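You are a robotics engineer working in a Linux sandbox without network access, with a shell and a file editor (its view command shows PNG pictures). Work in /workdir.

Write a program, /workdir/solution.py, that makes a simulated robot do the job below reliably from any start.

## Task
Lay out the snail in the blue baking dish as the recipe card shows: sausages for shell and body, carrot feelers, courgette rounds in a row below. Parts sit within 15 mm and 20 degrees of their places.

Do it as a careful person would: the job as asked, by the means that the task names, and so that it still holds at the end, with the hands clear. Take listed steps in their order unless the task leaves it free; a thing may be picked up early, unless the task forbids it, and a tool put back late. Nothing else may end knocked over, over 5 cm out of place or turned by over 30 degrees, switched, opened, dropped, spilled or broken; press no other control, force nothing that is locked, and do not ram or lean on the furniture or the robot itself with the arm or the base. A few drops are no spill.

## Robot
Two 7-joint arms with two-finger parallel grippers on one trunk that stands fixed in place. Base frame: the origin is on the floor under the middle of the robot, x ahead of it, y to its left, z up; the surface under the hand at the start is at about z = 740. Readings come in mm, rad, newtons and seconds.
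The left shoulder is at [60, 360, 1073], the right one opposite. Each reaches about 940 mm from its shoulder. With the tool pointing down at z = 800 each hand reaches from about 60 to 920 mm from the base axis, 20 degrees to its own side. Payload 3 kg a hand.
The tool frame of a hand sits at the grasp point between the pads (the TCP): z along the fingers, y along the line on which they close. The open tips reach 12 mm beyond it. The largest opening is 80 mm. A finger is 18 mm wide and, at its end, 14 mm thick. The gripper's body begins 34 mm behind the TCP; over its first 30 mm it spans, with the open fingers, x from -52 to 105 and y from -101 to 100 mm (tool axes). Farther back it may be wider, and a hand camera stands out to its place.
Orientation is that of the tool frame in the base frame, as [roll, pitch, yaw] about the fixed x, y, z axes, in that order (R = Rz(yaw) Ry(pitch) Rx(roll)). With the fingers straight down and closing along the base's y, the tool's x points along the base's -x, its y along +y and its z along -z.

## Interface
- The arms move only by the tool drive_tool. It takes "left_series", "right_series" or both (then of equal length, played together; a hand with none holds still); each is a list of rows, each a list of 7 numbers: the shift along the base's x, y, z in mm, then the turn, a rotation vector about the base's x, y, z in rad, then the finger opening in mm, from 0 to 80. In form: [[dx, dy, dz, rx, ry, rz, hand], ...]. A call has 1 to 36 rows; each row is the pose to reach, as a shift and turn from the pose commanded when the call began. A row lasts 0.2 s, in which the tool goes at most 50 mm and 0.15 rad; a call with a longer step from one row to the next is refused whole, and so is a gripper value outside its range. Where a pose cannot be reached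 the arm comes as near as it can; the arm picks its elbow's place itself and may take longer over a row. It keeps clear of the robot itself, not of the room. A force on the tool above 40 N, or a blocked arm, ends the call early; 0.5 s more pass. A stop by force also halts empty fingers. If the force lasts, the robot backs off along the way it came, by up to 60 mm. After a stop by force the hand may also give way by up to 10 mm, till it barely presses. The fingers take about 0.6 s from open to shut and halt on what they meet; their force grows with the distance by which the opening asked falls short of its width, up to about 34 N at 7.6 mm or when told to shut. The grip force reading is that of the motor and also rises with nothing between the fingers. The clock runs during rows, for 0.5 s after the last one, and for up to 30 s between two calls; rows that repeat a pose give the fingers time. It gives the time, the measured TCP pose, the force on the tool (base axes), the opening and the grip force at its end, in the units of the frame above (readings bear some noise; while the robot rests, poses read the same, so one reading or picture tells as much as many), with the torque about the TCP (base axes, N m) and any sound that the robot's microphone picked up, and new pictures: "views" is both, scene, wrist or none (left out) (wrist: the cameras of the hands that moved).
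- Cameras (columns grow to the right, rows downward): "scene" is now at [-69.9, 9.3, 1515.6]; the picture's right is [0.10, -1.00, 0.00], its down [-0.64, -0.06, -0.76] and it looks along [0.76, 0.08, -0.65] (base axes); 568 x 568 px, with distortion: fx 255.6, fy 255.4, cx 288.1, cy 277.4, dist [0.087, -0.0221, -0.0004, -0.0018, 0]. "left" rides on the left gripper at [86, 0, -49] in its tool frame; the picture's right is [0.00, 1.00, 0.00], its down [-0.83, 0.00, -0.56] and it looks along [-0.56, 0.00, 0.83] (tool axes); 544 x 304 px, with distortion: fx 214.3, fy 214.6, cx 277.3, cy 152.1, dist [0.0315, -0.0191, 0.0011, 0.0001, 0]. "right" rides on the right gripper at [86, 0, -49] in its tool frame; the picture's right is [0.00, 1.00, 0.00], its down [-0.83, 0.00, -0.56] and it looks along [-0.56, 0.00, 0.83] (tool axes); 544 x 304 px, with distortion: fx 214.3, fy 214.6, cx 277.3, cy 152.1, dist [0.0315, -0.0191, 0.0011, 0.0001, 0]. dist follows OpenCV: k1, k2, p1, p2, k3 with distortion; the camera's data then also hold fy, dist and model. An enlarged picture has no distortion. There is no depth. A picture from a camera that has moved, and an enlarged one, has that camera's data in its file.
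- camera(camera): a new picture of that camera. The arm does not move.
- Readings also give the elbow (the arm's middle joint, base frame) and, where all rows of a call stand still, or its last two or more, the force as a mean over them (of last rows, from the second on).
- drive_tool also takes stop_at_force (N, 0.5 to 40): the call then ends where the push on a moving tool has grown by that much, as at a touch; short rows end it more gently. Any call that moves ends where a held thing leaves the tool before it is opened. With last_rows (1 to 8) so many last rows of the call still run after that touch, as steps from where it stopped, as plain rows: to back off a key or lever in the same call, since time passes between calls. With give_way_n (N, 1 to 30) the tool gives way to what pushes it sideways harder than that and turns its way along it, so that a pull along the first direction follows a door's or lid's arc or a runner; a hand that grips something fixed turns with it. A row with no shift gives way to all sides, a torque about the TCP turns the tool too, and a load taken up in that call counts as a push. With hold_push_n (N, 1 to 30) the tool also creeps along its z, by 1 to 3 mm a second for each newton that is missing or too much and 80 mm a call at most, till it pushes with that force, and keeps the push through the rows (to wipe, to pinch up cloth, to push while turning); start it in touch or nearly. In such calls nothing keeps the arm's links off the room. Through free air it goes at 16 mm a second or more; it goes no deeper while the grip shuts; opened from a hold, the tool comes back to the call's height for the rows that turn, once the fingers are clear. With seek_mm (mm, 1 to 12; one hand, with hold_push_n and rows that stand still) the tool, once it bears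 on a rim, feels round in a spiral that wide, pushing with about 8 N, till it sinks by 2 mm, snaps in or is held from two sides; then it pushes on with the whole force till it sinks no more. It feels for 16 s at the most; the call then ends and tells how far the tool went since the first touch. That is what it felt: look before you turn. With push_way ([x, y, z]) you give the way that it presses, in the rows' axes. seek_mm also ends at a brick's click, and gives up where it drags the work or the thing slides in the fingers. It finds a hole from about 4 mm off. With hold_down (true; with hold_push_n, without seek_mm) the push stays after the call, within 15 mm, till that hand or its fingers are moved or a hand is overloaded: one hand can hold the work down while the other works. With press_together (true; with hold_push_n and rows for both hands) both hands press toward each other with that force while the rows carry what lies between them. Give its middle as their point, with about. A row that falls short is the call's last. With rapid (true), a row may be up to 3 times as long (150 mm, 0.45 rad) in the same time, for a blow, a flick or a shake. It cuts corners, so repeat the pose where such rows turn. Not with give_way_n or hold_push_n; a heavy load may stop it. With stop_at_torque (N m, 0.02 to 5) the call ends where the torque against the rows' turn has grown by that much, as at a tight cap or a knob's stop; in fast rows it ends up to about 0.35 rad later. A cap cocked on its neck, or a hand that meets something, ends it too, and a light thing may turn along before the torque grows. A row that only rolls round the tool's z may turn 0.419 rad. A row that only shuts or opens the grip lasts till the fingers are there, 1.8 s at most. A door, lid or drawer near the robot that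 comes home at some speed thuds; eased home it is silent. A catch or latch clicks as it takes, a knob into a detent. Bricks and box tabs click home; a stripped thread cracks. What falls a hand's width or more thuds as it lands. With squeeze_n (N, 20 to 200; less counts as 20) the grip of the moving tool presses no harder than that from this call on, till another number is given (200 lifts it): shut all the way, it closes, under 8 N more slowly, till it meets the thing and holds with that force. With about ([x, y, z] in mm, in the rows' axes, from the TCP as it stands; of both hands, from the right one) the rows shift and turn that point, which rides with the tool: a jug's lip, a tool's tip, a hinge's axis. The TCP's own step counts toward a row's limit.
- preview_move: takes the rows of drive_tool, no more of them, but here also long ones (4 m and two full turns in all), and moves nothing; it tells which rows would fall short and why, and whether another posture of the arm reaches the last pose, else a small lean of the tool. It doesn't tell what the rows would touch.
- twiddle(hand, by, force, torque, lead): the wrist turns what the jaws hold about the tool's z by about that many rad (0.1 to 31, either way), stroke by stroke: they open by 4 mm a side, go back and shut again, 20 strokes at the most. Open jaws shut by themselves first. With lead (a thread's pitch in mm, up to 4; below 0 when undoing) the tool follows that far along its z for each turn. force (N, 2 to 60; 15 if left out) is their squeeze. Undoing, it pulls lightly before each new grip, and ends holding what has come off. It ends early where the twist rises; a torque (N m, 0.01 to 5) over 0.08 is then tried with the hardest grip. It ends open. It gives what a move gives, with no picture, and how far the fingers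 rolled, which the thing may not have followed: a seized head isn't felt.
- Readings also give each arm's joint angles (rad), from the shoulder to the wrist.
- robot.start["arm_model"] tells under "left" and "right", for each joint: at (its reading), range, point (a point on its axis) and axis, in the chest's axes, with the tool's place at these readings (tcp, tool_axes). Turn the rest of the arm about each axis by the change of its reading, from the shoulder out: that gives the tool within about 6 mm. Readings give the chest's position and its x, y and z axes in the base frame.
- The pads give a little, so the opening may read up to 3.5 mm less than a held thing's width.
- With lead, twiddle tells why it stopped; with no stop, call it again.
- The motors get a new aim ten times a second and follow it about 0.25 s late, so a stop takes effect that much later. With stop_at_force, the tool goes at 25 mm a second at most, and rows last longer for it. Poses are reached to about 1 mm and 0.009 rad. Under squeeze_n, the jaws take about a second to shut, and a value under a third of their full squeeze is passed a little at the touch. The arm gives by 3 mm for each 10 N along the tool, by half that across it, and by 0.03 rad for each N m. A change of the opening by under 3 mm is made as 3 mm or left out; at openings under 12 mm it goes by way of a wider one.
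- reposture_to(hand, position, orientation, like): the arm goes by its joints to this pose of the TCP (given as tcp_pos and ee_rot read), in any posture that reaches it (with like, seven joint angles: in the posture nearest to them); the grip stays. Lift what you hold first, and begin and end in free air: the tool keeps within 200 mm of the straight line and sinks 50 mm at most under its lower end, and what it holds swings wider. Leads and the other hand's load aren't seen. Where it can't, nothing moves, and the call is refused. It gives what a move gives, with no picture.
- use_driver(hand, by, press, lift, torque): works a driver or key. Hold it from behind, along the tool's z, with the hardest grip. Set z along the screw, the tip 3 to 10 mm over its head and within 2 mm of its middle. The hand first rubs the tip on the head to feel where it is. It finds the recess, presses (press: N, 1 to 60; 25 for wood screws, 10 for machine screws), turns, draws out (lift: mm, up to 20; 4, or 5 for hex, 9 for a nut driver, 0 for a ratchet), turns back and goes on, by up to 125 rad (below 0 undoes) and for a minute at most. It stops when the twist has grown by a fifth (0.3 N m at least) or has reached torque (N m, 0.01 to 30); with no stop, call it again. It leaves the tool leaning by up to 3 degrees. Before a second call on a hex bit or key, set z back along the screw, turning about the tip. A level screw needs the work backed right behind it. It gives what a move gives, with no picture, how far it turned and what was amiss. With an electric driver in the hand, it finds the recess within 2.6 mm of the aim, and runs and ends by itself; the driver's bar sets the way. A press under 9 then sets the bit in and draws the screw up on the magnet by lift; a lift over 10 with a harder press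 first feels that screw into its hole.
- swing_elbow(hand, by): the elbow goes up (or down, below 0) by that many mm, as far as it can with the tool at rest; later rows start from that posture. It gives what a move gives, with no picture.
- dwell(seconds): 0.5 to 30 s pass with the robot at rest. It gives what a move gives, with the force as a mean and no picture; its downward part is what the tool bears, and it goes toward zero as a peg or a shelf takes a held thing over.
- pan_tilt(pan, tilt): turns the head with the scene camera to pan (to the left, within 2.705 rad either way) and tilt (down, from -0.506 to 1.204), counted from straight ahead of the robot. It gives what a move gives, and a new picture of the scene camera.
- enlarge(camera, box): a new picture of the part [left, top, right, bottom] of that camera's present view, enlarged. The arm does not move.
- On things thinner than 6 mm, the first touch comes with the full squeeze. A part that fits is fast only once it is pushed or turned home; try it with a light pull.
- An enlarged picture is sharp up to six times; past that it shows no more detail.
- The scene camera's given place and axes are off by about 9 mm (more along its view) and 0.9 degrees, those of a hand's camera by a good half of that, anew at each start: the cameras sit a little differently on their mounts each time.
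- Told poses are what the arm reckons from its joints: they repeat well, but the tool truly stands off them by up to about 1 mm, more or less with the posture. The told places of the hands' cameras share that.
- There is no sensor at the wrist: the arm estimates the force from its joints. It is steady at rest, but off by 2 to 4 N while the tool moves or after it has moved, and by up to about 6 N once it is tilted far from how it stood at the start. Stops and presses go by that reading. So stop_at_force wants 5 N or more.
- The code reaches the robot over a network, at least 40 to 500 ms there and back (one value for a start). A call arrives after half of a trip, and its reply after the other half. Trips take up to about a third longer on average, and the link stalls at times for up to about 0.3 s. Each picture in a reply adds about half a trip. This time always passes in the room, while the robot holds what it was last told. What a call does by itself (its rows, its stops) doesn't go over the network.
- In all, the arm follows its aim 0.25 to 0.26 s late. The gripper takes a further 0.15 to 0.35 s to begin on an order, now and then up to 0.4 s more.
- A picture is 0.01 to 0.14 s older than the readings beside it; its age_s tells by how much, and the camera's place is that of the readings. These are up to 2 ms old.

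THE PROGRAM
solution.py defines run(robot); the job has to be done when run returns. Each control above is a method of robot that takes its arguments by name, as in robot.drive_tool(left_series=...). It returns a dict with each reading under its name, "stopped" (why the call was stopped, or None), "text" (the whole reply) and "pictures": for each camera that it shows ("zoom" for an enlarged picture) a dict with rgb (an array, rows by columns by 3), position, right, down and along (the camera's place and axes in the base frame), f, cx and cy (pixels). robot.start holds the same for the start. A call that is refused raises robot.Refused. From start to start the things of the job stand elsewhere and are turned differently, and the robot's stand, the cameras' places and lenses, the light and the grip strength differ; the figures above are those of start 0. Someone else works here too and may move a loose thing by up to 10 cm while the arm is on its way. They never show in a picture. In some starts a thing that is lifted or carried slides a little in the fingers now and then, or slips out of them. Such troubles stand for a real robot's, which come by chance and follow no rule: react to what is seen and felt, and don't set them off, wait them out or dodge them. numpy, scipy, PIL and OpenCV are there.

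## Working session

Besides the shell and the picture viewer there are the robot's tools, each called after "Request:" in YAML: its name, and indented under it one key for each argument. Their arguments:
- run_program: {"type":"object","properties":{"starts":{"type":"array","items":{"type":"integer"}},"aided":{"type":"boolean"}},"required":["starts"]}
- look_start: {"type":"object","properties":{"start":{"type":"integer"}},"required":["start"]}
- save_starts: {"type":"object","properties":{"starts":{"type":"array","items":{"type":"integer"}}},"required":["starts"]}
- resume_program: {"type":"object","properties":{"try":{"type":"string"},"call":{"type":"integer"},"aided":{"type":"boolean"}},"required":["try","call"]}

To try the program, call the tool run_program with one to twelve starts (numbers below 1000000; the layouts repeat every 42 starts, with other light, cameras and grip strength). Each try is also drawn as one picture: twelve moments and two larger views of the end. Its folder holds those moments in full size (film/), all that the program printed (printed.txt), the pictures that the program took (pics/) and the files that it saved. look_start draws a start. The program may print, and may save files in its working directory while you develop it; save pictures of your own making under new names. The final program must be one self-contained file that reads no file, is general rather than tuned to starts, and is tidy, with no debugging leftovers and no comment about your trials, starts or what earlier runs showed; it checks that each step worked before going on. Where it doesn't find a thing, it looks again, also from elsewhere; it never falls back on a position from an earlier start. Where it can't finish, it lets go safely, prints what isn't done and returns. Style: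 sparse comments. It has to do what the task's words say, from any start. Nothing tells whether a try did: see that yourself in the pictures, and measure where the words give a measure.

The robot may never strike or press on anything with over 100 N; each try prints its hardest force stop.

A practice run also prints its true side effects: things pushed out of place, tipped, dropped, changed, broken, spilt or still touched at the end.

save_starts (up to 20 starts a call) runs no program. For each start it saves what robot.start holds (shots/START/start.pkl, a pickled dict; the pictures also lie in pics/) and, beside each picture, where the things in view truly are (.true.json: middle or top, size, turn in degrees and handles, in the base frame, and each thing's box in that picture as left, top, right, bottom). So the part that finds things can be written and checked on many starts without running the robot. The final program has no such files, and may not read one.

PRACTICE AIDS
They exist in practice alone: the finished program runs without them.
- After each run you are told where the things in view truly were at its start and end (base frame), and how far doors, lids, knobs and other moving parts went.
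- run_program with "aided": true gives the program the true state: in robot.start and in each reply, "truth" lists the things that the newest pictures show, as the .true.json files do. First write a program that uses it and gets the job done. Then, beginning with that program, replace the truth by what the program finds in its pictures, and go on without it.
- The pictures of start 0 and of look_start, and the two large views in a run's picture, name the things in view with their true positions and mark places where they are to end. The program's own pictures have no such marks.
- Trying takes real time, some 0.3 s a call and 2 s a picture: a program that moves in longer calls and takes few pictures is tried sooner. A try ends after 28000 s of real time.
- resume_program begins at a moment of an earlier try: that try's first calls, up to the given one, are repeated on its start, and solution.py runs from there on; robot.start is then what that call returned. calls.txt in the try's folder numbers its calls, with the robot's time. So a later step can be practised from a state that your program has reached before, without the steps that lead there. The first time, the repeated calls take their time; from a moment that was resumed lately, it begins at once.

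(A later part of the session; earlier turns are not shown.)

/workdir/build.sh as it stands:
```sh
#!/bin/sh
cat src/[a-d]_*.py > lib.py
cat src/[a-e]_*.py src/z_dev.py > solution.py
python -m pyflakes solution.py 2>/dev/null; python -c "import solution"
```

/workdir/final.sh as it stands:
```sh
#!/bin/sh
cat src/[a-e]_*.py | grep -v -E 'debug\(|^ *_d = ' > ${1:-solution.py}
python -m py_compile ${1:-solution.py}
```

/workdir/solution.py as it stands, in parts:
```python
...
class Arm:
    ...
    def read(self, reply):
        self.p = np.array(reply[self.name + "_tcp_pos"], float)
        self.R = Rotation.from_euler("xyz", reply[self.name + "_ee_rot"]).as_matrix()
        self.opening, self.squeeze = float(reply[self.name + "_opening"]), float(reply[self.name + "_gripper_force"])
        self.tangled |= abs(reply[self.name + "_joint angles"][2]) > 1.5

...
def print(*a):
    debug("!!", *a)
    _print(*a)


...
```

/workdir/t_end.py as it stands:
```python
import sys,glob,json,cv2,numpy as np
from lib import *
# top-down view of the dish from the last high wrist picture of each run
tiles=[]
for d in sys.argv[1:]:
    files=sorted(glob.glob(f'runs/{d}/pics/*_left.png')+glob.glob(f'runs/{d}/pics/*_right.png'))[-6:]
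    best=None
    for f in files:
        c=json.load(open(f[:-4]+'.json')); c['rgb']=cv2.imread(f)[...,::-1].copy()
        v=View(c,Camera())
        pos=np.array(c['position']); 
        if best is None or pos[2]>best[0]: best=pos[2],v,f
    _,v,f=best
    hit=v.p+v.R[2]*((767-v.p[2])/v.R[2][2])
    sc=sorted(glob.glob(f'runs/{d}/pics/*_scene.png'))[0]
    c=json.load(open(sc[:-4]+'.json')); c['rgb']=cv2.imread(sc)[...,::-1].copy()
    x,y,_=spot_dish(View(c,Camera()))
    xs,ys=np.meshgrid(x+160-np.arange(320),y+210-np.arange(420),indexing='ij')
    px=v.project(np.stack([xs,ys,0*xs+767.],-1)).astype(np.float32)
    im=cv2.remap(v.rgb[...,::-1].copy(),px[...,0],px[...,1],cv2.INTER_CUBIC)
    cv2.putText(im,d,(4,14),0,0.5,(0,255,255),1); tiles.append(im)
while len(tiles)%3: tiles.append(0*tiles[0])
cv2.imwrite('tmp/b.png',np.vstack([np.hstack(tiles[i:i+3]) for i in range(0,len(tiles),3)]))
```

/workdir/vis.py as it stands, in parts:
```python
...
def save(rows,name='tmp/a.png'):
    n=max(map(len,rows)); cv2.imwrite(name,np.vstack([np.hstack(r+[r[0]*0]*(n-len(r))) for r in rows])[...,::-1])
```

```bash
cd /workdir; export OMP_NUM_THREADS=1; cp -r src tmp/src_060; for d in runs/060_*; do echo "== $d"; grep -E "!!|drag|turn over|takeover|set-down|stop at|untangle|doubt|END|known False|inspection:.*\(|opening" $d/debug.txt | grep -v "Every part" | cut -c1-150; done; python t_end.py $(ls runs | grep ^060)
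```

```text
== runs/060_start134
[65]    set-down stop [-0.3  0.3  2.9] 
[103]    opening 45.9 for 51.7
[203] END ro:1/0 ro:2/0 ro:2/0 ro:3/0 ro:2/0 ro:7/0 ro:7/0 ho:1/0 ti:0/5 lo:4/0 lo:5/0 sh:4/1 sh:7/1 st:3/0 st:1/0 ca:0/0 ca:1/0 DISH 669.813467509603
== runs/060_start152
[114]    opening 45.7 for 51.7
[229] END ro:1/0 ro:2/0 ro:3/0 ro:2/0 ro:2/0 ro:2/0 ro:1/0 ho:1/0 ti:1/0 lo:6/1 lo:7/1 sh:4/0 sh:5/1 st:1/0 st:1/0 ca:1/1 ca:2/1 DISH 718.451512382880
[229] !! A tight sausage still lies with its pale side up.
[229] !! A short sausage still lies with its pale side up.
== runs/060_start171
[100]    opening 47.0 for 51.7
[178]    opening 12.2 for 17.7
[180]    set-down stop [-0.3  0.1  3.7] 
[190] END ro:1/0 ro:4/0 ro:3/0 ro:3/0 ro:4/0 ro:2/0 ro:1/0 ho:0/2 ti:1/5 lo:6/1 lo:7/0 sh:3/1 sh:6/2 st:2/0 st:1/0 ca:1/1 ca:1/0 DISH 669.977862835497
== runs/060_start172
[220] END ro:3/0 ro:2/0 ro:3/0 ro:1/0 ro:4/0 ro:3/0 ro:2/0 ho:1/0 ti:5/3 lo:6/0 lo:4/0 sh:3/1 sh:8/1 st:1/0 st:3/0 ca:0/0 ca:0/0 DISH 720.264592457262
== runs/060_start173
[204] END ro:1/0 ro:0/0 ro:2/0 ro:3/0 ro:2/0 ro:2/0 ro:1/0 ho:0/1 ti:2/1 lo:6/1 lo:5/1 sh:6/1 sh:6/1 st:0/0 st:2/0 ca:1/0 ca:1/0 DISH 669.566535559638
== runs/060_start175
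[109] !! Trouble: something seems to have moved.
[133]   drag long [907.2 492.3 749. ] -89 now 1000.0 cost 3.7 by [20. 30.  0.] 32
[206]    dish in doubt
[228]    dish in doubt
[248] END ro:1/0 ro:1/0 ro:4/0 ro:4/0 ro:1/0 ro:2/0 ro:2/0 ho:3/2 ti:1/0 lo:2/0 lo:6/0 sh:3/0 sh:6/1 st:1/1 st:3/1 ca:1/1 ca:1/0 DISH 719.474166194701
== runs/060_start176
[202] END ro:1/0 ro:3/0 ro:2/0 ro:6/0 ro:1/0 ro:1/0 ro:0/0 ho:1/0 ti:0/0 lo:5/0 lo:6/0 sh:5/0 sh:5/0 st:5/0 st:2/1 ca:1/1 ca:1/0 DISH 669.721050204648
== runs/060_start177
[203] END ro:1/0 ro:1/0 ro:3/0 ro:3/0 ro:2/0 ro:3/0 ro:1/0 ho:1/0 ti:4/0 lo:5/0 lo:5/0 sh:4/1 sh:7/0 st:3/1 st:3/1 ca:1/0 ca:3/1 DISH 670.185712572310
== runs/060_start179
[117]    set-down stop [-0.1  0.2  3.1] 
[192] END ro:0/0 ro:2/0 ro:2/0 ro:4/0 ro:3/0 ro:2/0 ro:1/0 ho:1/0 ti:1/1 lo:5/2 lo:7/1 sh:5/0 sh:7/1 st:2/0 st:1/0 ca:2/1 ca:1/1 DISH 719.284151641794
== runs/060_start181
[24]    set-down stop [ 0.4 -0.3  1.6] 
[96]    set-down stop [-0.3  0.1  8.7] 
[141]   drag short [486.  330.1 749. ] 90 now 9.1 cost 1.7 by [-20.  30.  -0.] 24
[178]   drag straight [ 862.8 -165.4  749. ] 98 now 1000.0 cost 2.5 by [ 20. -40.   0.] -48
[219] END ro:1/0 ro:0/0 ro:3/0 ro:3/0 ro:4/0 ro:2/0 ro:0/0 ho:5/3 ti:1/1 lo:1/0 lo:6/1 sh:4/0 sh:5/2 st:2/0 st:2/0 ca:1/0 ca:1/0 DISH 669.701266235149
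== runs/060_start182
[98]    opening 46.2 for 51.7
[108]    opening 46.9 for 51.7
[185] END ro:1/0 ro:2/0 ro:2/0 ro:2/0 ro:3/0 ro:4/0 ro:1/0 ho:1/0 ti:1/1 lo:6/1 lo:4/1 sh:6/2 sh:7/1 st:2/0 st:3/0 ca:1/1 ca:3/0 DISH 669.364227739491
== runs/060_start191
[21]    dish in doubt
[110]   turn over tight [695.8 -84.7 767. ] cost 2.3 right [4.3 0.  5.9]
[115]    takeover cost 1.5 width 23.3 [601.8  14.  919.1] [-0.  -1.9  7.9]
[118]    opening 23.9 for 23.3
[126]    untangle left
[133]    untangle right
[183]    dish in doubt
[246] END ro:2/0 ro:2/0 ro:2/0 ro:3/0 ro:2/0 ro:1/0 ro:0/0 ho:0/1 ti:1/2 lo:5/0 lo:5/0 sh:5/0 sh:6/1 st:2/0 st:0/0 ca:1/0 ca:1/1 DISH 669.795607047743
```

View /workdir/tmp/b.png

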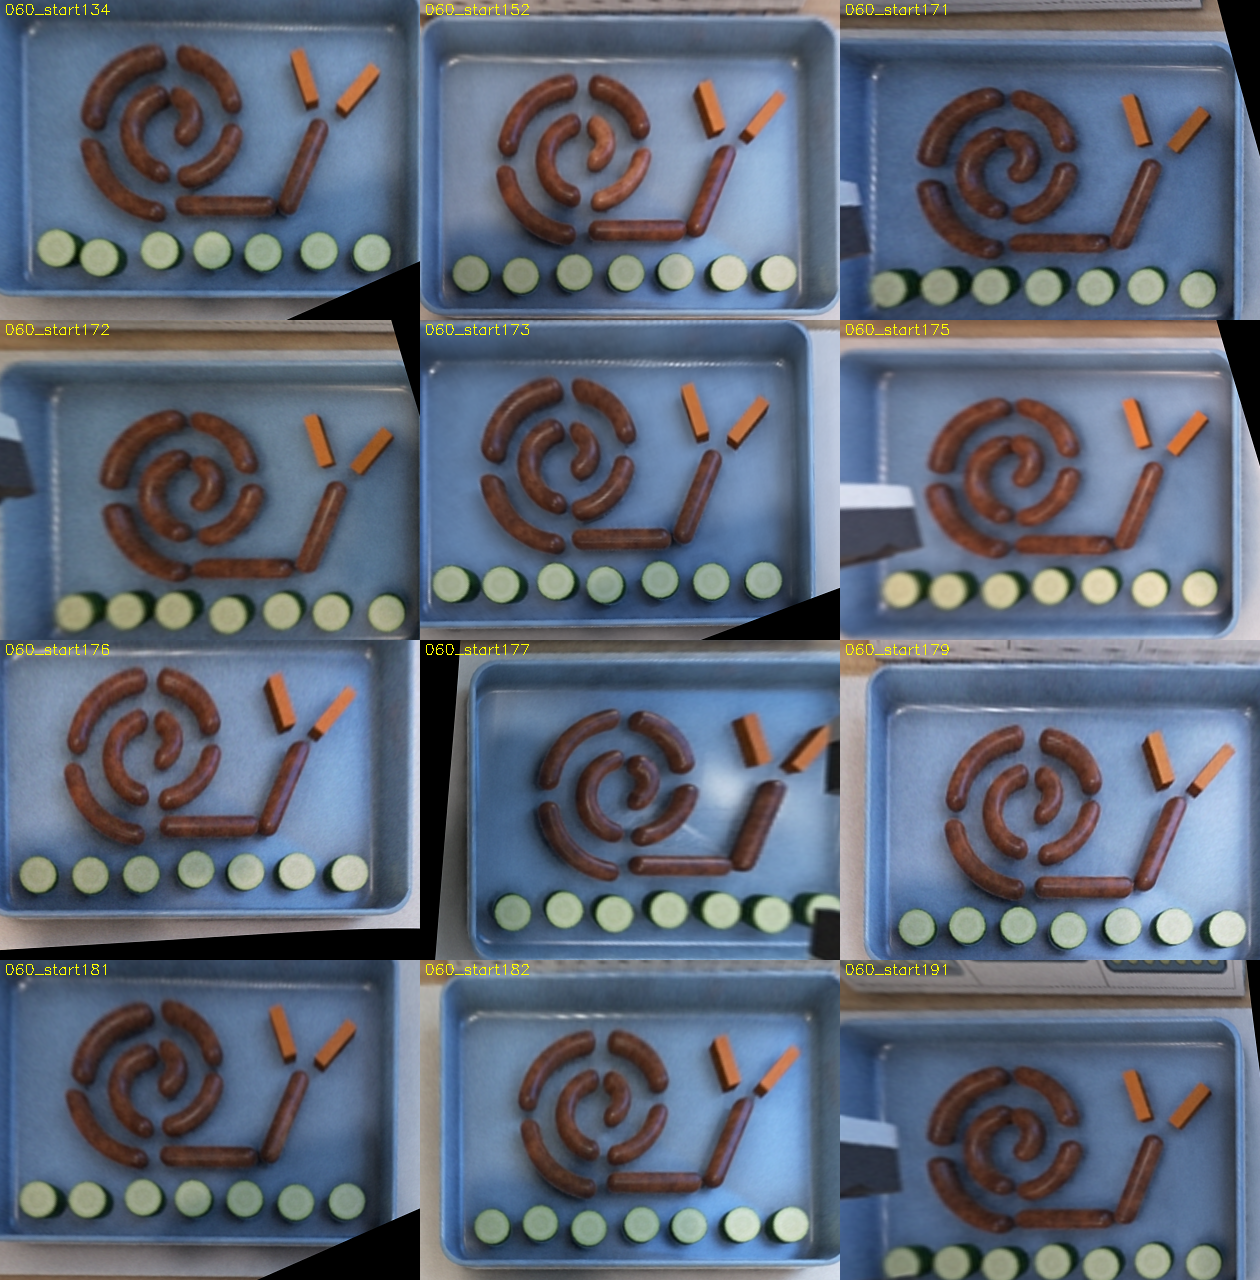

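```bash
cd /workdir; export OMP_NUM_THREADS=1; ./final.sh; wc -l solution.py; awk 'length>120' solution.py; grep -n -i -E "debug|_tb|pickle|open\(|truth|start [0-9]|trial[s ]|earlier|TODO" solution.py; grep -n "#" solution.py; python - <<'E'
import ast,re
src=open('solution.py').read(); t=ast.parse(src)
names=[n.name for n in ast.walk(t) if isinstance(n,(ast.FunctionDef,ast.ClassDef))]+[x.id for n in t.body if isinstance(n,ast.Assign) for tg in n.targets for x in ast.walk(tg) if isinstance(x,ast.Name)]+[a.asname or a.name for n in t.body if isinstance(n,(ast.Import,ast.ImportFrom)) for a in n.names]
print('unused:',[n for n in names if len(re.findall(r'\b'+n+r'\b',src))<2 and not n.startswith('__')])
import symtable,builtins
top=symtable.symtable(src,'s','exec'); g={s.get_name() for s in top.get_symbols() if s.is_assigned() or s.is_imported() or s.is_namespace()}
def walk(tb):
    for s in tb.get_symbols():
        if s.is_global() and s.get_name() not in g and not hasattr(builtins,s.get_name()): print('undefined',tb.get_name(),s.get_name())
        if tb.get_type()=='function' and s.is_local() and s.is_assigned() and not s.is_referenced() and not s.get_name().startswith('_') and not any(s.get_name() in c.get_identifiers() for c in tb.get_children()): print('unused local',tb.get_name(),s.get_name())
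    for c in tb.get_children(): walk(c)
walk(top)
E
tail -60 solution.py
```

```text
1714 solution.py
688:    trial = part.moved(part.p, part.R)
731:        trial = part.moved(pivot + turn @ (part.p - pivot) + slide * R[:, 0], turn @ part.R)
17:# The card's view from above, step by step: kind, middle (right of and above the dish's middle), turn in degrees.
27:# ---------------------------------------------------------------- geometry
366:# ---------------------------------------------------------------- vision
824:# ---------------------------------------------------------------- arms
978:# ---------------------------------------------------------------- planning
1127:    tipping = (0.42 if part.kind == "round" else 0.32) * np.sign(askew) * (abs(askew) > 0.4)  # so that it falls flat
1226:# ---------------------------------------------------------------- the job
1228:# Where a hand looks from: ahead of, outward of and above the board's middle; the tool's turn and lean.
1232:ASIDE = (105.0, 25.0)  # right of the shell: where a pale sausage is compared with the laid ones, in the same light
1233:SETTLE = 1.2  # a part is let go this far above the floor, so as not to press it
1234:GENTLE_GRIP = 20.3  # N; under a harder grip, the push of a second hand would crush a sausage
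1270:    # ------------------------------------------------------------ looking
1363:    # ------------------------------------------------------------ handling
1392:        self.world.failed_grasps.append(grasp)  # till it has worked
1614:    # ------------------------------------------------------------ the recipe
unused: ['run']
unused local paleness side
unused local travel pull
unused local genexpr k
unused local drags cost
unused local look_over board
unused local make_room skin
unused local advance skin
    def missing(self, slots=SLOTS):
        return [slot for slot in slots if slot not in self.laid or not self.in_place(self.laid[slot], slot)]

    def inspect(self):
        views = self.survey(SURVEY[:3])
        self.confirm_dish(views)
        adjust(self.world, [self.world.dish], views, (8, 5, 3, 2), sliding)
        for part in self.world.contents():
            chosen = best_views(part, views, least=0.4)
            if len(chosen) > 1:
                found, quality = fit(self.world, part, chosen, (6, 4, 3, 2), part)
                adopt(part, found)
                part.known = quality > 0.55
        gentle = np.median(self.squeezes or 0) < GENTLE_GRIP
        for part, tone in paleness(self.world, self.world.contents(), views).items():
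            part.tone, part.pale = tone, tone > max(0.3, part.other_tone - 0.15)
            part.suspect = part.upside_down = part.pale and gentle and part.shape.rocks and part.flips < 4
        self.laid = {slot: part for slot, part in self.laid.items() if not part.upside_down}
        self.locate()

    def work(self):
        for _ in range(3):
            if self.attempt(self.begin):
                break
            self.recover()
        else:
            return
        slots = []
        for step in RECIPE:
            slots += step
            for _ in range(3):
                for slot in slots + step:
                    self.fill(slot)
                if self.attempt(self.inspect) and not self.missing(slots):
                    break
                self.recover()
                for part in self.world.parts:
                    part.searches = min(part.searches, 2)

    def report(self):
        names = {kind: f"{kind} sausage" for kind in SHAPES} | {"round": "courgette round", "carrot": "carrot stick"}
        missing = Counter(names[slot[0]] for slot in self.missing())
        for name, count in missing.items():
            print(f"Not done: {count} x {name} not in place.")
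        if not missing:
            print("Every part of the snail is in its place.")
        for part in self.laid.values():
            if part.pale:
                print(f"A {names[part.kind]} still lies with its pale side up.")


def run(robot):
    job = Job(robot)
    try:
        job.work()
    finally:
        job.recover()
        for arm in job.arms:
            job.attempt(job.park, arm)
    job.report()
```

Request:
run_program:
  starts: [32,33,34,35,36,37,38,39,40,41]

```text
start 32: the program ran to its end; ended at 629 s after 192 calls; force stops 0; side effects: none; picture: runs/061_start32/film.png
truly, at the start (base frame, mm): tight curled sausage middle [515.0, 333.0, 761.0], turned -9.0 degrees; horseshoe sausage middle [740.0, 325.0, 761.0], turned 0.0 degrees; short curved sausage middle [604.0, 354.0, 761.0], turned 50.0 degrees; short curved sausage middle [738.0, 404.0, 761.0], turned -160.0 degrees; long curved sausage middle [870.0, 452.0, 756.0], turned -69.0 degrees; long curved sausage middle [536.0, 485.0, 761.0], turned -57.0 degrees; straight sausage middle [472.0, -217.0, 756.0], turned 25.0 degrees; straight sausage middle [735.0, -384.0, 749.0], turned 170.0 degrees; carrot stick middle [856.0, -250.0, 754.0], turned 169.0 degrees; carrot stick middle [834.0, -334.0, 758.0], turned -19.0 degrees; courgette round middle [766.0, -160.0, 759.0], turned 67.0 degrees; courgette round middle [788.0, -252.0, 759.0], turned -174.0 degrees; courgette round middle [670.0, -175.0, 759.0], turned 10.0 degrees; courgette round middle [684.0, -233.0, 759.0], turned -15.0 degrees; courgette round middle [581.0, -181.0, 759.0], turned -49.0 degrees; courgette round middle [605.0, -247.0, 759.0], turned 160.0 degrees
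truly, at the end (base frame, mm): tight curled sausage middle [705.0, 94.0, 767.0], turned 171.0 degrees; horseshoe sausage middle [687.0, 134.0, 767.0], turned 1.0 degrees; short curved sausage middle [742.0, 68.0, 767.0], turned -134.0 degrees; short curved sausage middle [667.0, 69.0, 767.0], turned 135.0 degrees; long curved sausage middle [638.0, 160.0, 767.0], turned 45.0 degrees; long curved sausage middle [738.0, 159.0, 767.0], turned -45.0 degrees; straight sausage middle [620.0, 57.0, 767.0], turned 90.0 degrees; straight sausage middle [658.0, -18.0, 767.0], turned -22.0 degrees; carrot stick middle [731.0, -67.0, 764.0], turned 139.0 degrees; carrot stick middle [742.0, -16.0, 764.0], turned -162.0 degrees; courgette round middle [577.0, 69.0, 765.0], turned 169.0 degrees; courgette round middle [575.0, 219.0, 765.0], turned -88.0 degrees; courgette round middle [574.0, 22.0, 765.0], turned -113.0 degrees; courgette round middle [577.0, 169.0, 765.0], turned 55.0 degrees; courgette round middle [575.0, -81.0, 765.0], turned 144.0 degrees; courgette round middle [573.0, 121.0, 765.0], turned 84.0 degrees
Every part of the snail is in its place.

start 33: the program ran to its end; ended at 613 s after 194 calls; force stops 0; side effects: none; picture: runs/061_start33/film.png
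truly, at the start (base frame, mm): tight curled sausage middle [520.0, 224.0, 749.0], turned -89.0 degrees; horseshoe sausage middle [865.0, 296.0, 761.0], turned -138.0 degrees; short curved sausage middle [540.0, 310.0, 758.0], turned 171.0 degrees; short curved sausage middle [842.0, 456.0, 758.0], turned -135.0 degrees; long curved sausage middle [742.0, 417.0, 761.0], turned 77.0 degrees; long curved sausage middle [656.0, 280.0, 761.0], turned -177.0 degrees; straight sausage middle [532.0, -306.0, 757.0], turned -169.0 degrees; straight sausage middle [790.0, -372.0, 761.0], turned 0.0 degrees; carrot stick middle [860.0, -290.0, 758.0], turned -159.0 degrees; carrot stick middle [910.0, -358.0, 746.0], turned 74.0 degrees; courgette round middle [869.0, -225.0, 759.0], turned 17.0 degrees; courgette round middle [785.0, -297.0, 759.0], turned -40.0 degrees; courgette round middle [720.0, -225.0, 759.0], turned 10.0 degrees; courgette round middle [697.0, -321.0, 759.0], turned 50.0 degrees; courgette round middle [655.0, -225.0, 759.0], turned 110.0 degrees; courgette round middle [515.0, -226.0, 747.0], turned 0.0 degrees
truly, at the end (base frame, mm): tight curled sausage middle [755.0, 44.0, 767.0], turned -180.0 degrees; horseshoe sausage middle [739.0, 83.0, 767.0], turned 0.0 degrees; short curved sausage middle [794.0, 19.0, 767.0], turned -134.0 degrees; short curved sausage middle [717.0, 19.0, 767.0], turned 134.0 degrees; long curved sausage middle [688.0, 106.0, 767.0], turned 45.0 degrees; long curved sausage middle [787.0, 108.0, 767.0], turned -45.0 degrees; straight sausage middle [670.0, 7.0, 767.0], turned -90.0 degrees; straight sausage middle [708.0, -65.0, 767.0], turned -22.0 degrees; carrot stick middle [791.0, -67.0, 764.0], turned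 -162.0 degrees; carrot stick middle [782.0, -118.0, 764.0], turned 140.0 degrees; courgette round middle [626.0, 20.0, 765.0], turned -176.0 degrees; courgette round middle [627.0, 119.0, 765.0], turned -96.0 degrees; courgette round middle [627.0, -80.0, 765.0], turned 127.0 degrees; courgette round middle [627.0, 70.0, 765.0], turned 88.0 degrees; courgette round middle [625.0, -131.0, 765.0], turned -136.0 degrees; courgette round middle [627.0, -30.0, 765.0], turned 108.0 degrees
Every part of the snail is in its place.

start 34: the program ran to its end; ended at 634 s after 214 calls; force stops 0; side effects: none; picture: runs/061_start34/film.png
truly, at the start (base frame, mm): tight curled sausage middle [579.0, 438.0, 761.0], turned -118.0 degrees; horseshoe sausage middle [821.0, 273.0, 761.0], turned 10.0 degrees; short curved sausage middle [477.0, 349.0, 752.0], turned 69.0 degrees; short curved sausage middle [841.0, 411.0, 758.0], turned -4.0 degrees; long curved sausage middle [727.0, 374.0, 761.0], turned 178.0 degrees; long curved sausage middle [459.0, 253.0, 753.0], turned -161.0 degrees; straight sausage middle [587.0, -335.0, 761.0], turned -77.0 degrees; straight sausage middle [708.0, -403.0, 761.0], turned -142.0 degrees; carrot stick middle [830.0, -229.0, 758.0], turned 78.0 degrees; carrot stick middle [793.0, -362.0, 758.0], turned -174.0 degrees; courgette round middle [818.0, -423.0, 754.0], turned 19.0 degrees; courgette round middle [712.0, -233.0, 759.0], turned -102.0 degrees; courgette round middle [851.0, -313.0, 754.0], turned 73.0 degrees; courgette round middle [775.0, -249.0, 759.0], turned -23.0 degrees; courgette round middle [605.0, -225.0, 759.0], turned 110.0 degrees; courgette round middle [479.0, -203.0, 747.0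], turned 82.0 degrees
truly, at the end (base frame, mm): tight curled sausage middle [705.0, 45.0, 767.0], turned -180.0 degrees; horseshoe sausage middle [688.0, 87.0, 767.0], turned 0.0 degrees; short curved sausage middle [665.0, 21.0, 767.0], turned 135.0 degrees; short curved sausage middle [744.0, 21.0, 767.0], turned -135.0 degrees; long curved sausage middle [738.0, 110.0, 767.0], turned -44.0 degrees; long curved sausage middle [638.0, 111.0, 767.0], turned 46.0 degrees; straight sausage middle [620.0, 8.0, 767.0], turned -90.0 degrees; straight sausage middle [659.0, -65.0, 767.0], turned 157.0 degrees; carrot stick middle [742.0, -66.0, 764.0], turned 17.0 degrees; carrot stick middle [732.0, -116.0, 764.0], turned -40.0 degrees; courgette round middle [577.0, 121.0, 765.0], turned -42.0 degrees; courgette round middle [577.0, 21.0, 765.0], turned 1.0 degrees; courgette round middle [576.0, 170.0, 765.0], turned 12.0 degrees; courgette round middle [578.0, 72.0, 765.0], turned 48.0 degrees; courgette round middle [574.0, -130.0, 765.0], turned -140.0 degrees; courgette round middle [577.0, -29.0, 765.0], turned -54.0 degrees
Every part of the snail is in its place.

start 35: the program ran to its end; ended at 586 s after 189 calls; force stops 0; side effects: none; picture: runs/061_start35/film.png
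truly, at the start (base frame, mm): tight curled sausage middle [570.0, 268.0, 761.0], turned 101.0 degrees; horseshoe sausage middle [735.0, 263.0, 761.0], turned 22.0 degrees; short curved sausage middle [667.0, 374.0, 761.0], turned -33.0 degrees; short curved sausage middle [778.0, 439.0, 761.0], turned -134.0 degrees; long curved sausage middle [854.0, 325.0, 761.0], turned 179.0 degrees; long curved sausage middle [494.0, 154.0, 749.0], turned -149.0 degrees; straight sausage middle [581.0, -262.0, 761.0], turned 90.0 degrees; straight sausage middle [775.0, -328.0, 761.0], turned -85.0 degrees; carrot stick middle [898.0, -227.0, 756.0], turned -14.0 degrees; carrot stick middle [862.0, -277.0, 758.0], turned 76.0 degrees; courgette round middle [785.0, -225.0, 759.0], turned -90.0 degrees; courgette round middle [897.0, -363.0, 756.0], turned 68.0 degrees; courgette round middle [683.0, -420.0, 754.0], turned 110.0 degrees; courgette round middle [725.0, -312.0, 759.0], turned 100.0 degrees; courgette round middle [490.0, -138.0, 747.0], turned 5.0 degrees; courgette round middle [657.0, -248.0, 759.0], turned 20.0 degrees
truly, at the end (base frame, mm): tight curled sausage middle [751.0, 44.0, 767.0], turned -180.0 degrees; horseshoe sausage middle [738.0, 85.0, 767.0], turned 0.0 degrees; short curved sausage middle [792.0, 22.0, 767.0], turned -134.0 degrees; short curved sausage middle [717.0, 19.0, 767.0], turned 134.0 degrees; long curved sausage middle [788.0, 112.0, 767.0], turned -45.0 degrees; long curved sausage middle [689.0, 110.0, 767.0], turned 44.0 degrees; straight sausage middle [671.0, 6.0, 767.0], turned 89.0 degrees; straight sausage middle [708.0, -67.0, 767.0], turned 158.0 degrees; carrot stick middle [782.0, -117.0, 764.0], turned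 140.0 degrees; carrot stick middle [792.0, -66.0, 764.0], turned 18.0 degrees; courgette round middle [628.0, 20.0, 765.0], turned -85.0 degrees; courgette round middle [626.0, 170.0, 765.0], turned 29.0 degrees; courgette round middle [626.0, 119.0, 765.0], turned -49.0 degrees; courgette round middle [624.0, 72.0, 765.0], turned 97.0 degrees; courgette round middle [627.0, -79.0, 765.0], turned -61.0 degrees; courgette round middle [625.0, -131.0, 765.0], turned -26.0 degrees
Every part of the snail is in its place.

start 36: the program ran to its end; ended at 531 s after 185 calls; force stops 0; side effects: none; picture: runs/061_start36/film.png
truly, at the start (base frame, mm): tight curled sausage middle [566.0, 223.0, 761.0], turned -69.0 degrees; horseshoe sausage middle [793.0, 222.0, 761.0], turned 15.0 degrees; short curved sausage middle [503.0, 331.0, 761.0], turned 117.0 degrees; short curved sausage middle [750.0, 369.0, 761.0], turned 0.0 degrees; long curved sausage middle [750.0, 302.0, 761.0], turned 0.0 degrees; long curved sausage middle [600.0, 408.0, 759.0], turned -98.0 degrees; straight sausage middle [508.0, -413.0, 761.0], turned -76.0 degrees; straight sausage middle [797.0, -497.0, 749.0], turned 33.0 degrees; carrot stick middle [844.0, -290.0, 757.0], turned 51.0 degrees; carrot stick middle [855.0, -353.0, 754.0], turned 152.0 degrees; courgette round middle [639.0, -448.0, 759.0], turned 57.0 degrees; courgette round middle [735.0, -347.0, 759.0], turned -40.0 degrees; courgette round middle [670.0, -275.0, 759.0], turned 10.0 degrees; courgette round middle [670.0, -347.0, 759.0], turned 60.0 degrees; courgette round middle [490.0, -233.0, 754.0], turned 98.0 degrees; courgette round middle [605.0, -347.0, 759.0], turned 160.0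 degrees
truly, at the end (base frame, mm): tight curled sausage middle [704.0, -6.0, 767.0], turned 180.0 degrees; horseshoe sausage middle [687.0, 34.0, 767.0], turned -1.0 degrees; short curved sausage middle [665.0, -31.0, 767.0], turned 136.0 degrees; short curved sausage middle [741.0, -30.0, 767.0], turned -135.0 degrees; long curved sausage middle [736.0, 58.0, 767.0], turned -45.0 degrees; long curved sausage middle [638.0, 60.0, 767.0], turned 46.0 degrees; straight sausage middle [618.0, -44.0, 767.0], turned -90.0 degrees; straight sausage middle [657.0, -116.0, 767.0], turned -22.0 degrees; carrot stick middle [730.0, -168.0, 764.0], turned -40.0 degrees; carrot stick middle [741.0, -117.0, 764.0], turned -162.0 degrees; courgette round middle [573.0, 120.0, 765.0], turned 146.0 degrees; courgette round middle [576.0, 69.0, 765.0], turned 51.0 degrees; courgette round middle [576.0, -81.0, 765.0], turned 72.0 degrees; courgette round middle [575.0, 19.0, 765.0], turned -122.0 degrees; courgette round middle [575.0, -130.0, 765.0], turned 123.0 degrees; courgette round middle [576.0, -31.0, 765.0], turned 157.0 degrees
Every part of the snail is in its place.

start 37: the program ran to its end; ended at 846 s after 274 calls; force stops 0; side effects: none; picture: runs/061_start37/film.png
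truly, at the start (base frame, mm): tight curled sausage middle [541.0, 537.0, 761.0], turned 41.0 degrees; horseshoe sausage middle [651.0, 495.0, 761.0], turned -80.0 degrees; short curved sausage middle [444.0, 322.0, 749.0], turned -34.0 degrees; short curved sausage middle [722.0, 481.0, 761.0], turned 89.0 degrees; long curved sausage middle [861.0, 515.0, 754.0], turned -108.0 degrees; long curved sausage middle [560.0, 596.0, 761.0], turned 178.0 degrees; straight sausage middle [590.0, -247.0, 761.0], turned -109.0 degrees; straight sausage middle [734.0, -201.0, 761.0], turned -87.0 degrees; carrot stick middle [683.0, -208.0, 758.0], turned 44.0 degrees; carrot stick middle [859.0, -81.0, 746.0], turned -106.0 degrees; courgette round middle [735.0, -75.0, 759.0], turned -90.0 degrees; courgette round middle [790.0, -273.0, 754.0], turned -169.0 degrees; courgette round middle [793.0, -101.0, 759.0], turned -19.0 degrees; courgette round middle [808.0, -165.0, 759.0], turned -174.0 degrees; courgette round middle [605.0, -75.0, 759.0], turned 110.0 degrees; courgette round middle [450.0, -13.0, 747.0], turned 119.0 degrees
truly, at the end (base frame, mm): tight curled sausage middle [703.0, 195.0, 767.0], turned 180.0 degrees; horseshoe sausage middle [689.0, 234.0, 767.0], turned 3.0 degrees; short curved sausage middle [668.0, 170.0, 767.0], turned 134.0 degrees; short curved sausage middle [743.0, 173.0, 767.0], turned -134.0 degrees; long curved sausage middle [639.0, 259.0, 767.0], turned 45.0 degrees; long curved sausage middle [739.0, 260.0, 767.0], turned -46.0 degrees; straight sausage middle [658.0, 82.0, 767.0], turned 158.0 degrees; straight sausage middle [620.0, 156.0, 767.0], turned -90.0 degrees; carrot stick middle [741.0, 84.0, 764.0], turned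 18.0 degrees; carrot stick middle [859.0, -81.0, 746.0], turned -106.0 degrees; courgette round middle [578.0, 168.0, 765.0], turned -75.0 degrees; courgette round middle [575.0, 319.0, 765.0], turned 154.0 degrees; courgette round middle [575.0, 222.0, 765.0], turned -1.0 degrees; courgette round middle [576.0, 270.0, 765.0], turned 141.0 degrees; courgette round middle [575.0, 20.0, 765.0], turned -144.0 degrees; courgette round middle [577.0, 69.0, 765.0], turned -59.0 degrees
Trouble: the carrot can't be gripped.
Trouble: the carrot can't be gripped.
Trouble: the carrot can't be gripped.
Trouble: the carrot can't be gripped.
Trouble: the carrot can't be gripped.
Trouble: the carrot can't be gripped.
Trouble: the carrot can't be gripped.
Trouble: the carrot can't be gripped.
Trouble: the carrot can't be gripped.
Trouble: the carrot can't be gripped.
Trouble: the carrot can't be gripped.
Trouble: the carrot can't be gripped.
Trouble: the carrot can't be gripped.
Trouble: the carrot can't be gripped.
Not done: 1 x carrot stick not in place.

start 38: the program ran to its end; ended at 679 s after 214 calls; force stops 0; side effects: none; picture: runs/061_start38/film.png
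truly, at the start (base frame, mm): tight curled sausage middle [484.0, -39.0, 749.0], turned -69.0 degrees; horseshoe sausage middle [740.0, 225.0, 761.0], turned 0.0 degrees; short curved sausage middle [462.0, 149.0, 749.0], turned -12.0 degrees; short curved sausage middle [727.0, 381.0, 761.0], turned -162.0 degrees; long curved sausage middle [633.0, 338.0, 761.0], turned -88.0 degrees; long curved sausage middle [488.0, 425.0, 749.0], turned -134.0 degrees; straight sausage middle [569.0, -439.0, 761.0], turned -83.0 degrees; straight sausage middle [755.0, -473.0, 758.0], turned 114.0 degrees; carrot stick middle [765.0, -340.0, 758.0], turned -106.0 degrees; carrot stick middle [637.0, -425.0, 758.0], turned -142.0 degrees; courgette round middle [749.0, -277.0, 759.0], turned 1.0 degrees; courgette round middle [829.0, -437.0, 759.0], turned 152.0 degrees; courgette round middle [847.0, -369.0, 756.0], turned -118.0 degrees; courgette round middle [667.0, -294.0, 759.0], turned -170.0 degrees; courgette round middle [451.0, -229.0, 747.0], turned -70.0 degrees; courgette round middle [605.0, -347.0, 759.0], turned 160.0 degrees
truly, at the end (base frame, mm): tight curled sausage middle [706.0, -6.0, 767.0], turned -179.0 degrees; horseshoe sausage middle [687.0, 35.0, 767.0], turned 0.0 degrees; short curved sausage middle [746.0, -30.0, 767.0], turned -135.0 degrees; short curved sausage middle [666.0, -27.0, 767.0], turned 134.0 degrees; long curved sausage middle [739.0, 56.0, 767.0], turned -45.0 degrees; long curved sausage middle [639.0, 59.0, 767.0], turned -135.0 degrees; straight sausage middle [620.0, -45.0, 767.0], turned -90.0 degrees; straight sausage middle [659.0, -117.0, 767.0], turned 158.0 degrees; carrot stick middle [742.0, -117.0, 764.0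], turned -162.0 degrees; carrot stick middle [732.0, -167.0, 764.0], turned 139.0 degrees; courgette round middle [578.0, -30.0, 765.0], turned -4.0 degrees; courgette round middle [578.0, 70.0, 765.0], turned -74.0 degrees; courgette round middle [576.0, 120.0, 765.0], turned -142.0 degrees; courgette round middle [577.0, -80.0, 765.0], turned -163.0 degrees; courgette round middle [577.0, -130.0, 765.0], turned -145.0 degrees; courgette round middle [573.0, 22.0, 765.0], turned 169.0 degrees
Every part of the snail is in its place.
A long sausage still lies with its pale side up.

start 39: the program ran to its end; ended at 779 s after 249 calls; force stops 0; side effects: none; picture: runs/061_start39/film.png
truly, at the start (base frame, mm): tight curled sausage middle [460.0, 183.0, 749.0], turned 79.0 degrees; horseshoe sausage middle [745.0, 485.0, 761.0], turned -133.0 degrees; short curved sausage middle [463.0, 382.0, 749.0], turned -82.0 degrees; short curved sausage middle [660.0, 514.0, 761.0], turned -108.0 degrees; long curved sausage middle [834.0, 431.0, 761.0], turned 97.0 degrees; long curved sausage middle [539.0, 520.0, 761.0], turned -55.0 degrees; straight sausage middle [557.0, -287.0, 761.0], turned -24.0 degrees; straight sausage middle [740.0, -272.0, 761.0], turned 0.0 degrees; carrot stick middle [666.0, -197.0, 758.0], turned 103.0 degrees; carrot stick middle [650.0, -299.0, 758.0], turned -136.0 degrees; courgette round middle [846.0, -294.0, 756.0], turned 53.0 degrees; courgette round middle [776.0, -212.0, 759.0], turned -106.0 degrees; courgette round middle [670.0, -125.0, 759.0], turned 10.0 degrees; courgette round middle [849.0, -230.0, 755.0], turned 77.0 degrees; courgette round middle [455.0, -119.0, 747.0], turned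 104.0 degrees; courgette round middle [606.0, -151.0, 759.0], turned 176.0 degrees
truly, at the end (base frame, mm): tight curled sausage middle [703.0, 142.0, 767.0], turned -179.0 degrees; horseshoe sausage middle [689.0, 185.0, 767.0], turned 0.0 degrees; short curved sausage middle [745.0, 122.0, 767.0], turned -134.0 degrees; short curved sausage middle [663.0, 123.0, 767.0], turned 133.0 degrees; long curved sausage middle [736.0, 213.0, 767.0], turned -43.0 degrees; long curved sausage middle [640.0, 208.0, 767.0], turned 45.0 degrees; straight sausage middle [660.0, 34.0, 767.0], turned 158.0 degrees; straight sausage middle [620.0, 107.0, 767.0], turned -90.0 degrees; carrot stick middle [742.0, 34.0, 764.0], turned -162.0 degrees; carrot stick middle [733.0, -18.0, 764.0], turned -40.0 degrees; courgette round middle [575.0, 271.0, 765.0], turned 114.0 degrees; courgette round middle [577.0, 169.0, 765.0], turned -104.0 degrees; courgette round middle [578.0, 20.0, 765.0], turned 125.0 degrees; courgette round middle [577.0, 219.0, 765.0], turned 97.0 degrees; courgette round middle [578.0, 120.0, 765.0], turned -5.0 degrees; courgette round middle [574.0, 72.0, 765.0], turned -146.0 degrees
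Every part of the snail is in its place.

start 40: the program ran to its end; ended at 638 s after 191 calls; force stops 0; side effects: none; picture: runs/061_start40/film.png
truly, at the start (base frame, mm): tight curled sausage middle [473.0, 142.0, 749.0], turned 156.0 degrees; horseshoe sausage middle [718.0, 221.0, 761.0], turned -147.0 degrees; short curved sausage middle [520.0, 278.0, 761.0], turned 19.0 degrees; short curved sausage middle [815.0, 410.0, 758.0], turned -153.0 degrees; long curved sausage middle [632.0, 352.0, 761.0], turned -49.0 degrees; long curved sausage middle [582.0, 193.0, 761.0], turned 179.0 degrees; straight sausage middle [541.0, -442.0, 761.0], turned -13.0 degrees; straight sausage middle [822.0, -405.0, 761.0], turned 5.0 degrees; carrot stick middle [833.0, -286.0, 758.0], turned 125.0 degrees; carrot stick middle [800.0, -352.0, 758.0], turned -90.0 degrees; courgette round middle [741.0, -330.0, 759.0], turned 112.0 degrees; courgette round middle [664.0, -369.0, 759.0], turned -20.0 degrees; courgette round middle [736.0, -398.0, 759.0], turned 89.0 degrees; courgette round middle [744.0, -467.0, 756.0], turned -173.0 degrees; courgette round middle [489.0, -97.0, 754.0], turned 110.0 degrees; courgette round middle [484.0, -204.0, 753.0], turned 93.0 degrees
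truly, at the end (base frame, mm): tight curled sausage middle [701.0, -8.0, 767.0], turned 178.0 degrees; horseshoe sausage middle [689.0, 35.0, 767.0], turned 0.0 degrees; short curved sausage middle [744.0, -28.0, 767.0], turned -136.0 degrees; short curved sausage middle [668.0, -31.0, 767.0], turned 134.0 degrees; long curved sausage middle [738.0, 60.0, 767.0], turned -45.0 degrees; long curved sausage middle [642.0, 63.0, 767.0], turned 43.0 degrees; straight sausage middle [620.0, -43.0, 767.0], turned 90.0 degrees; straight sausage middle [659.0, -116.0, 767.0], turned -22.0 degrees; carrot stick middle [735.0, -167.0, 764.0], turned 140.0 degrees; carrot stick middle [742.0, -117.0, 764.0], turned 18.0 degrees; courgette round middle [577.0, -30.0, 765.0], turned 111.0 degrees; courgette round middle [577.0, 19.0, 765.0], turned -15.0 degrees; courgette round middle [573.0, 72.0, 765.0], turned 21.0 degrees; courgette round middle [576.0, 118.0, 765.0], turned 43.0 degrees; courgette round middle [575.0, -130.0, 765.0], turned 161.0 degrees; courgette round middle [576.0, -80.0, 765.0], turned 143.0 degrees
Every part of the snail is in its place.

start 41: the program ran to its end; ended at 1032 s after 311 calls; force stops 0; side effects: none; picture: runs/061_start41/film.png
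truly, at the start (base frame, mm): tight curled sausage middle [534.0, 205.0, 749.0], turned -66.0 degrees; horseshoe sausage middle [818.0, 287.0, 761.0], turned 172.0 degrees; short curved sausage middle [659.0, 382.0, 761.0], turned 147.0 degrees; short curved sausage middle [787.0, 467.0, 749.0], turned -168.0 degrees; long curved sausage middle [887.0, 421.0, 761.0], turned 90.0 degrees; long curved sausage middle [537.0, 312.0, 757.0], turned -69.0 degrees; straight sausage middle [617.0, -439.0, 749.0], turned 6.0 degrees; straight sausage middle [878.0, -407.0, 761.0], turned 42.0 degrees; carrot stick middle [786.0, -312.0, 758.0], turned -46.0 degrees; carrot stick middle [850.0, -302.0, 758.0], turned -90.0 degrees; courgette round middle [897.0, -268.0, 756.0], turned -74.0 degrees; courgette round middle [729.0, -249.0, 759.0], turned 160.0 degrees; courgette round middle [804.0, -225.0, 759.0], turned 134.0 degrees; courgette round middle [754.0, -369.0, 759.0], turned 76.0 degrees; courgette round middle [523.0, -155.0, 747.0], turned 100.0 degrees; courgette round middle [508.0, -211.0, 747.0], turned -158.0 degrees
truly, at the end (base frame, mm): tight curled sausage middle [755.0, 45.0, 767.0], turned -177.0 degrees; horseshoe sausage middle [736.0, 83.0, 767.0], turned 3.0 degrees; short curved sausage middle [793.0, 20.0, 767.0], turned -135.0 degrees; short curved sausage middle [717.0, 19.0, 767.0], turned 136.0 degrees; long curved sausage middle [690.0, 109.0, 767.0], turned 45.0 degrees; long curved sausage middle [785.0, 108.0, 767.0], turned -45.0 degrees; straight sausage middle [617.0, -439.0, 749.0], turned 6.0 degrees; straight sausage middle [669.0, 6.0, 767.0], turned 90.0 degrees; carrot stick middle [781.0, -118.0, 764.0], turned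 140.0 degrees; carrot stick middle [790.0, -67.0, 764.0], turned -162.0 degrees; courgette round middle [625.0, 169.0, 765.0], turned -134.0 degrees; courgette round middle [622.0, -30.0, 765.0], turned -163.0 degrees; courgette round middle [626.0, 18.0, 765.0], turned -63.0 degrees; courgette round middle [627.0, 118.0, 765.0], turned 146.0 degrees; courgette round middle [626.0, -130.0, 765.0], turned -45.0 degrees; courgette round middle [627.0, -82.0, 765.0], turned -26.0 degrees
Trouble: something seems to have moved.
Not done: 1 x straight sausage not in place.
```

```bash
cd /workdir; cp solution.py tmp/final_061.py; python - <<'E'
from PIL import Image
import glob
im=Image.new('RGB',(544*3,304*2))
for r,(n,sel) in enumerate(((37,(-3,-2,-1)),(41,(-4,-3,-2)))):
    fs=sorted(glob.glob(f'runs/061_start{n}/pics/*_right.png'))[1:8]
    for i,k in enumerate(sel): im.paste(Image.open(fs[k]),(544*i,304*r))
im.save('tmp/b.png')
E
./build.sh
```

```text
(no output)
```

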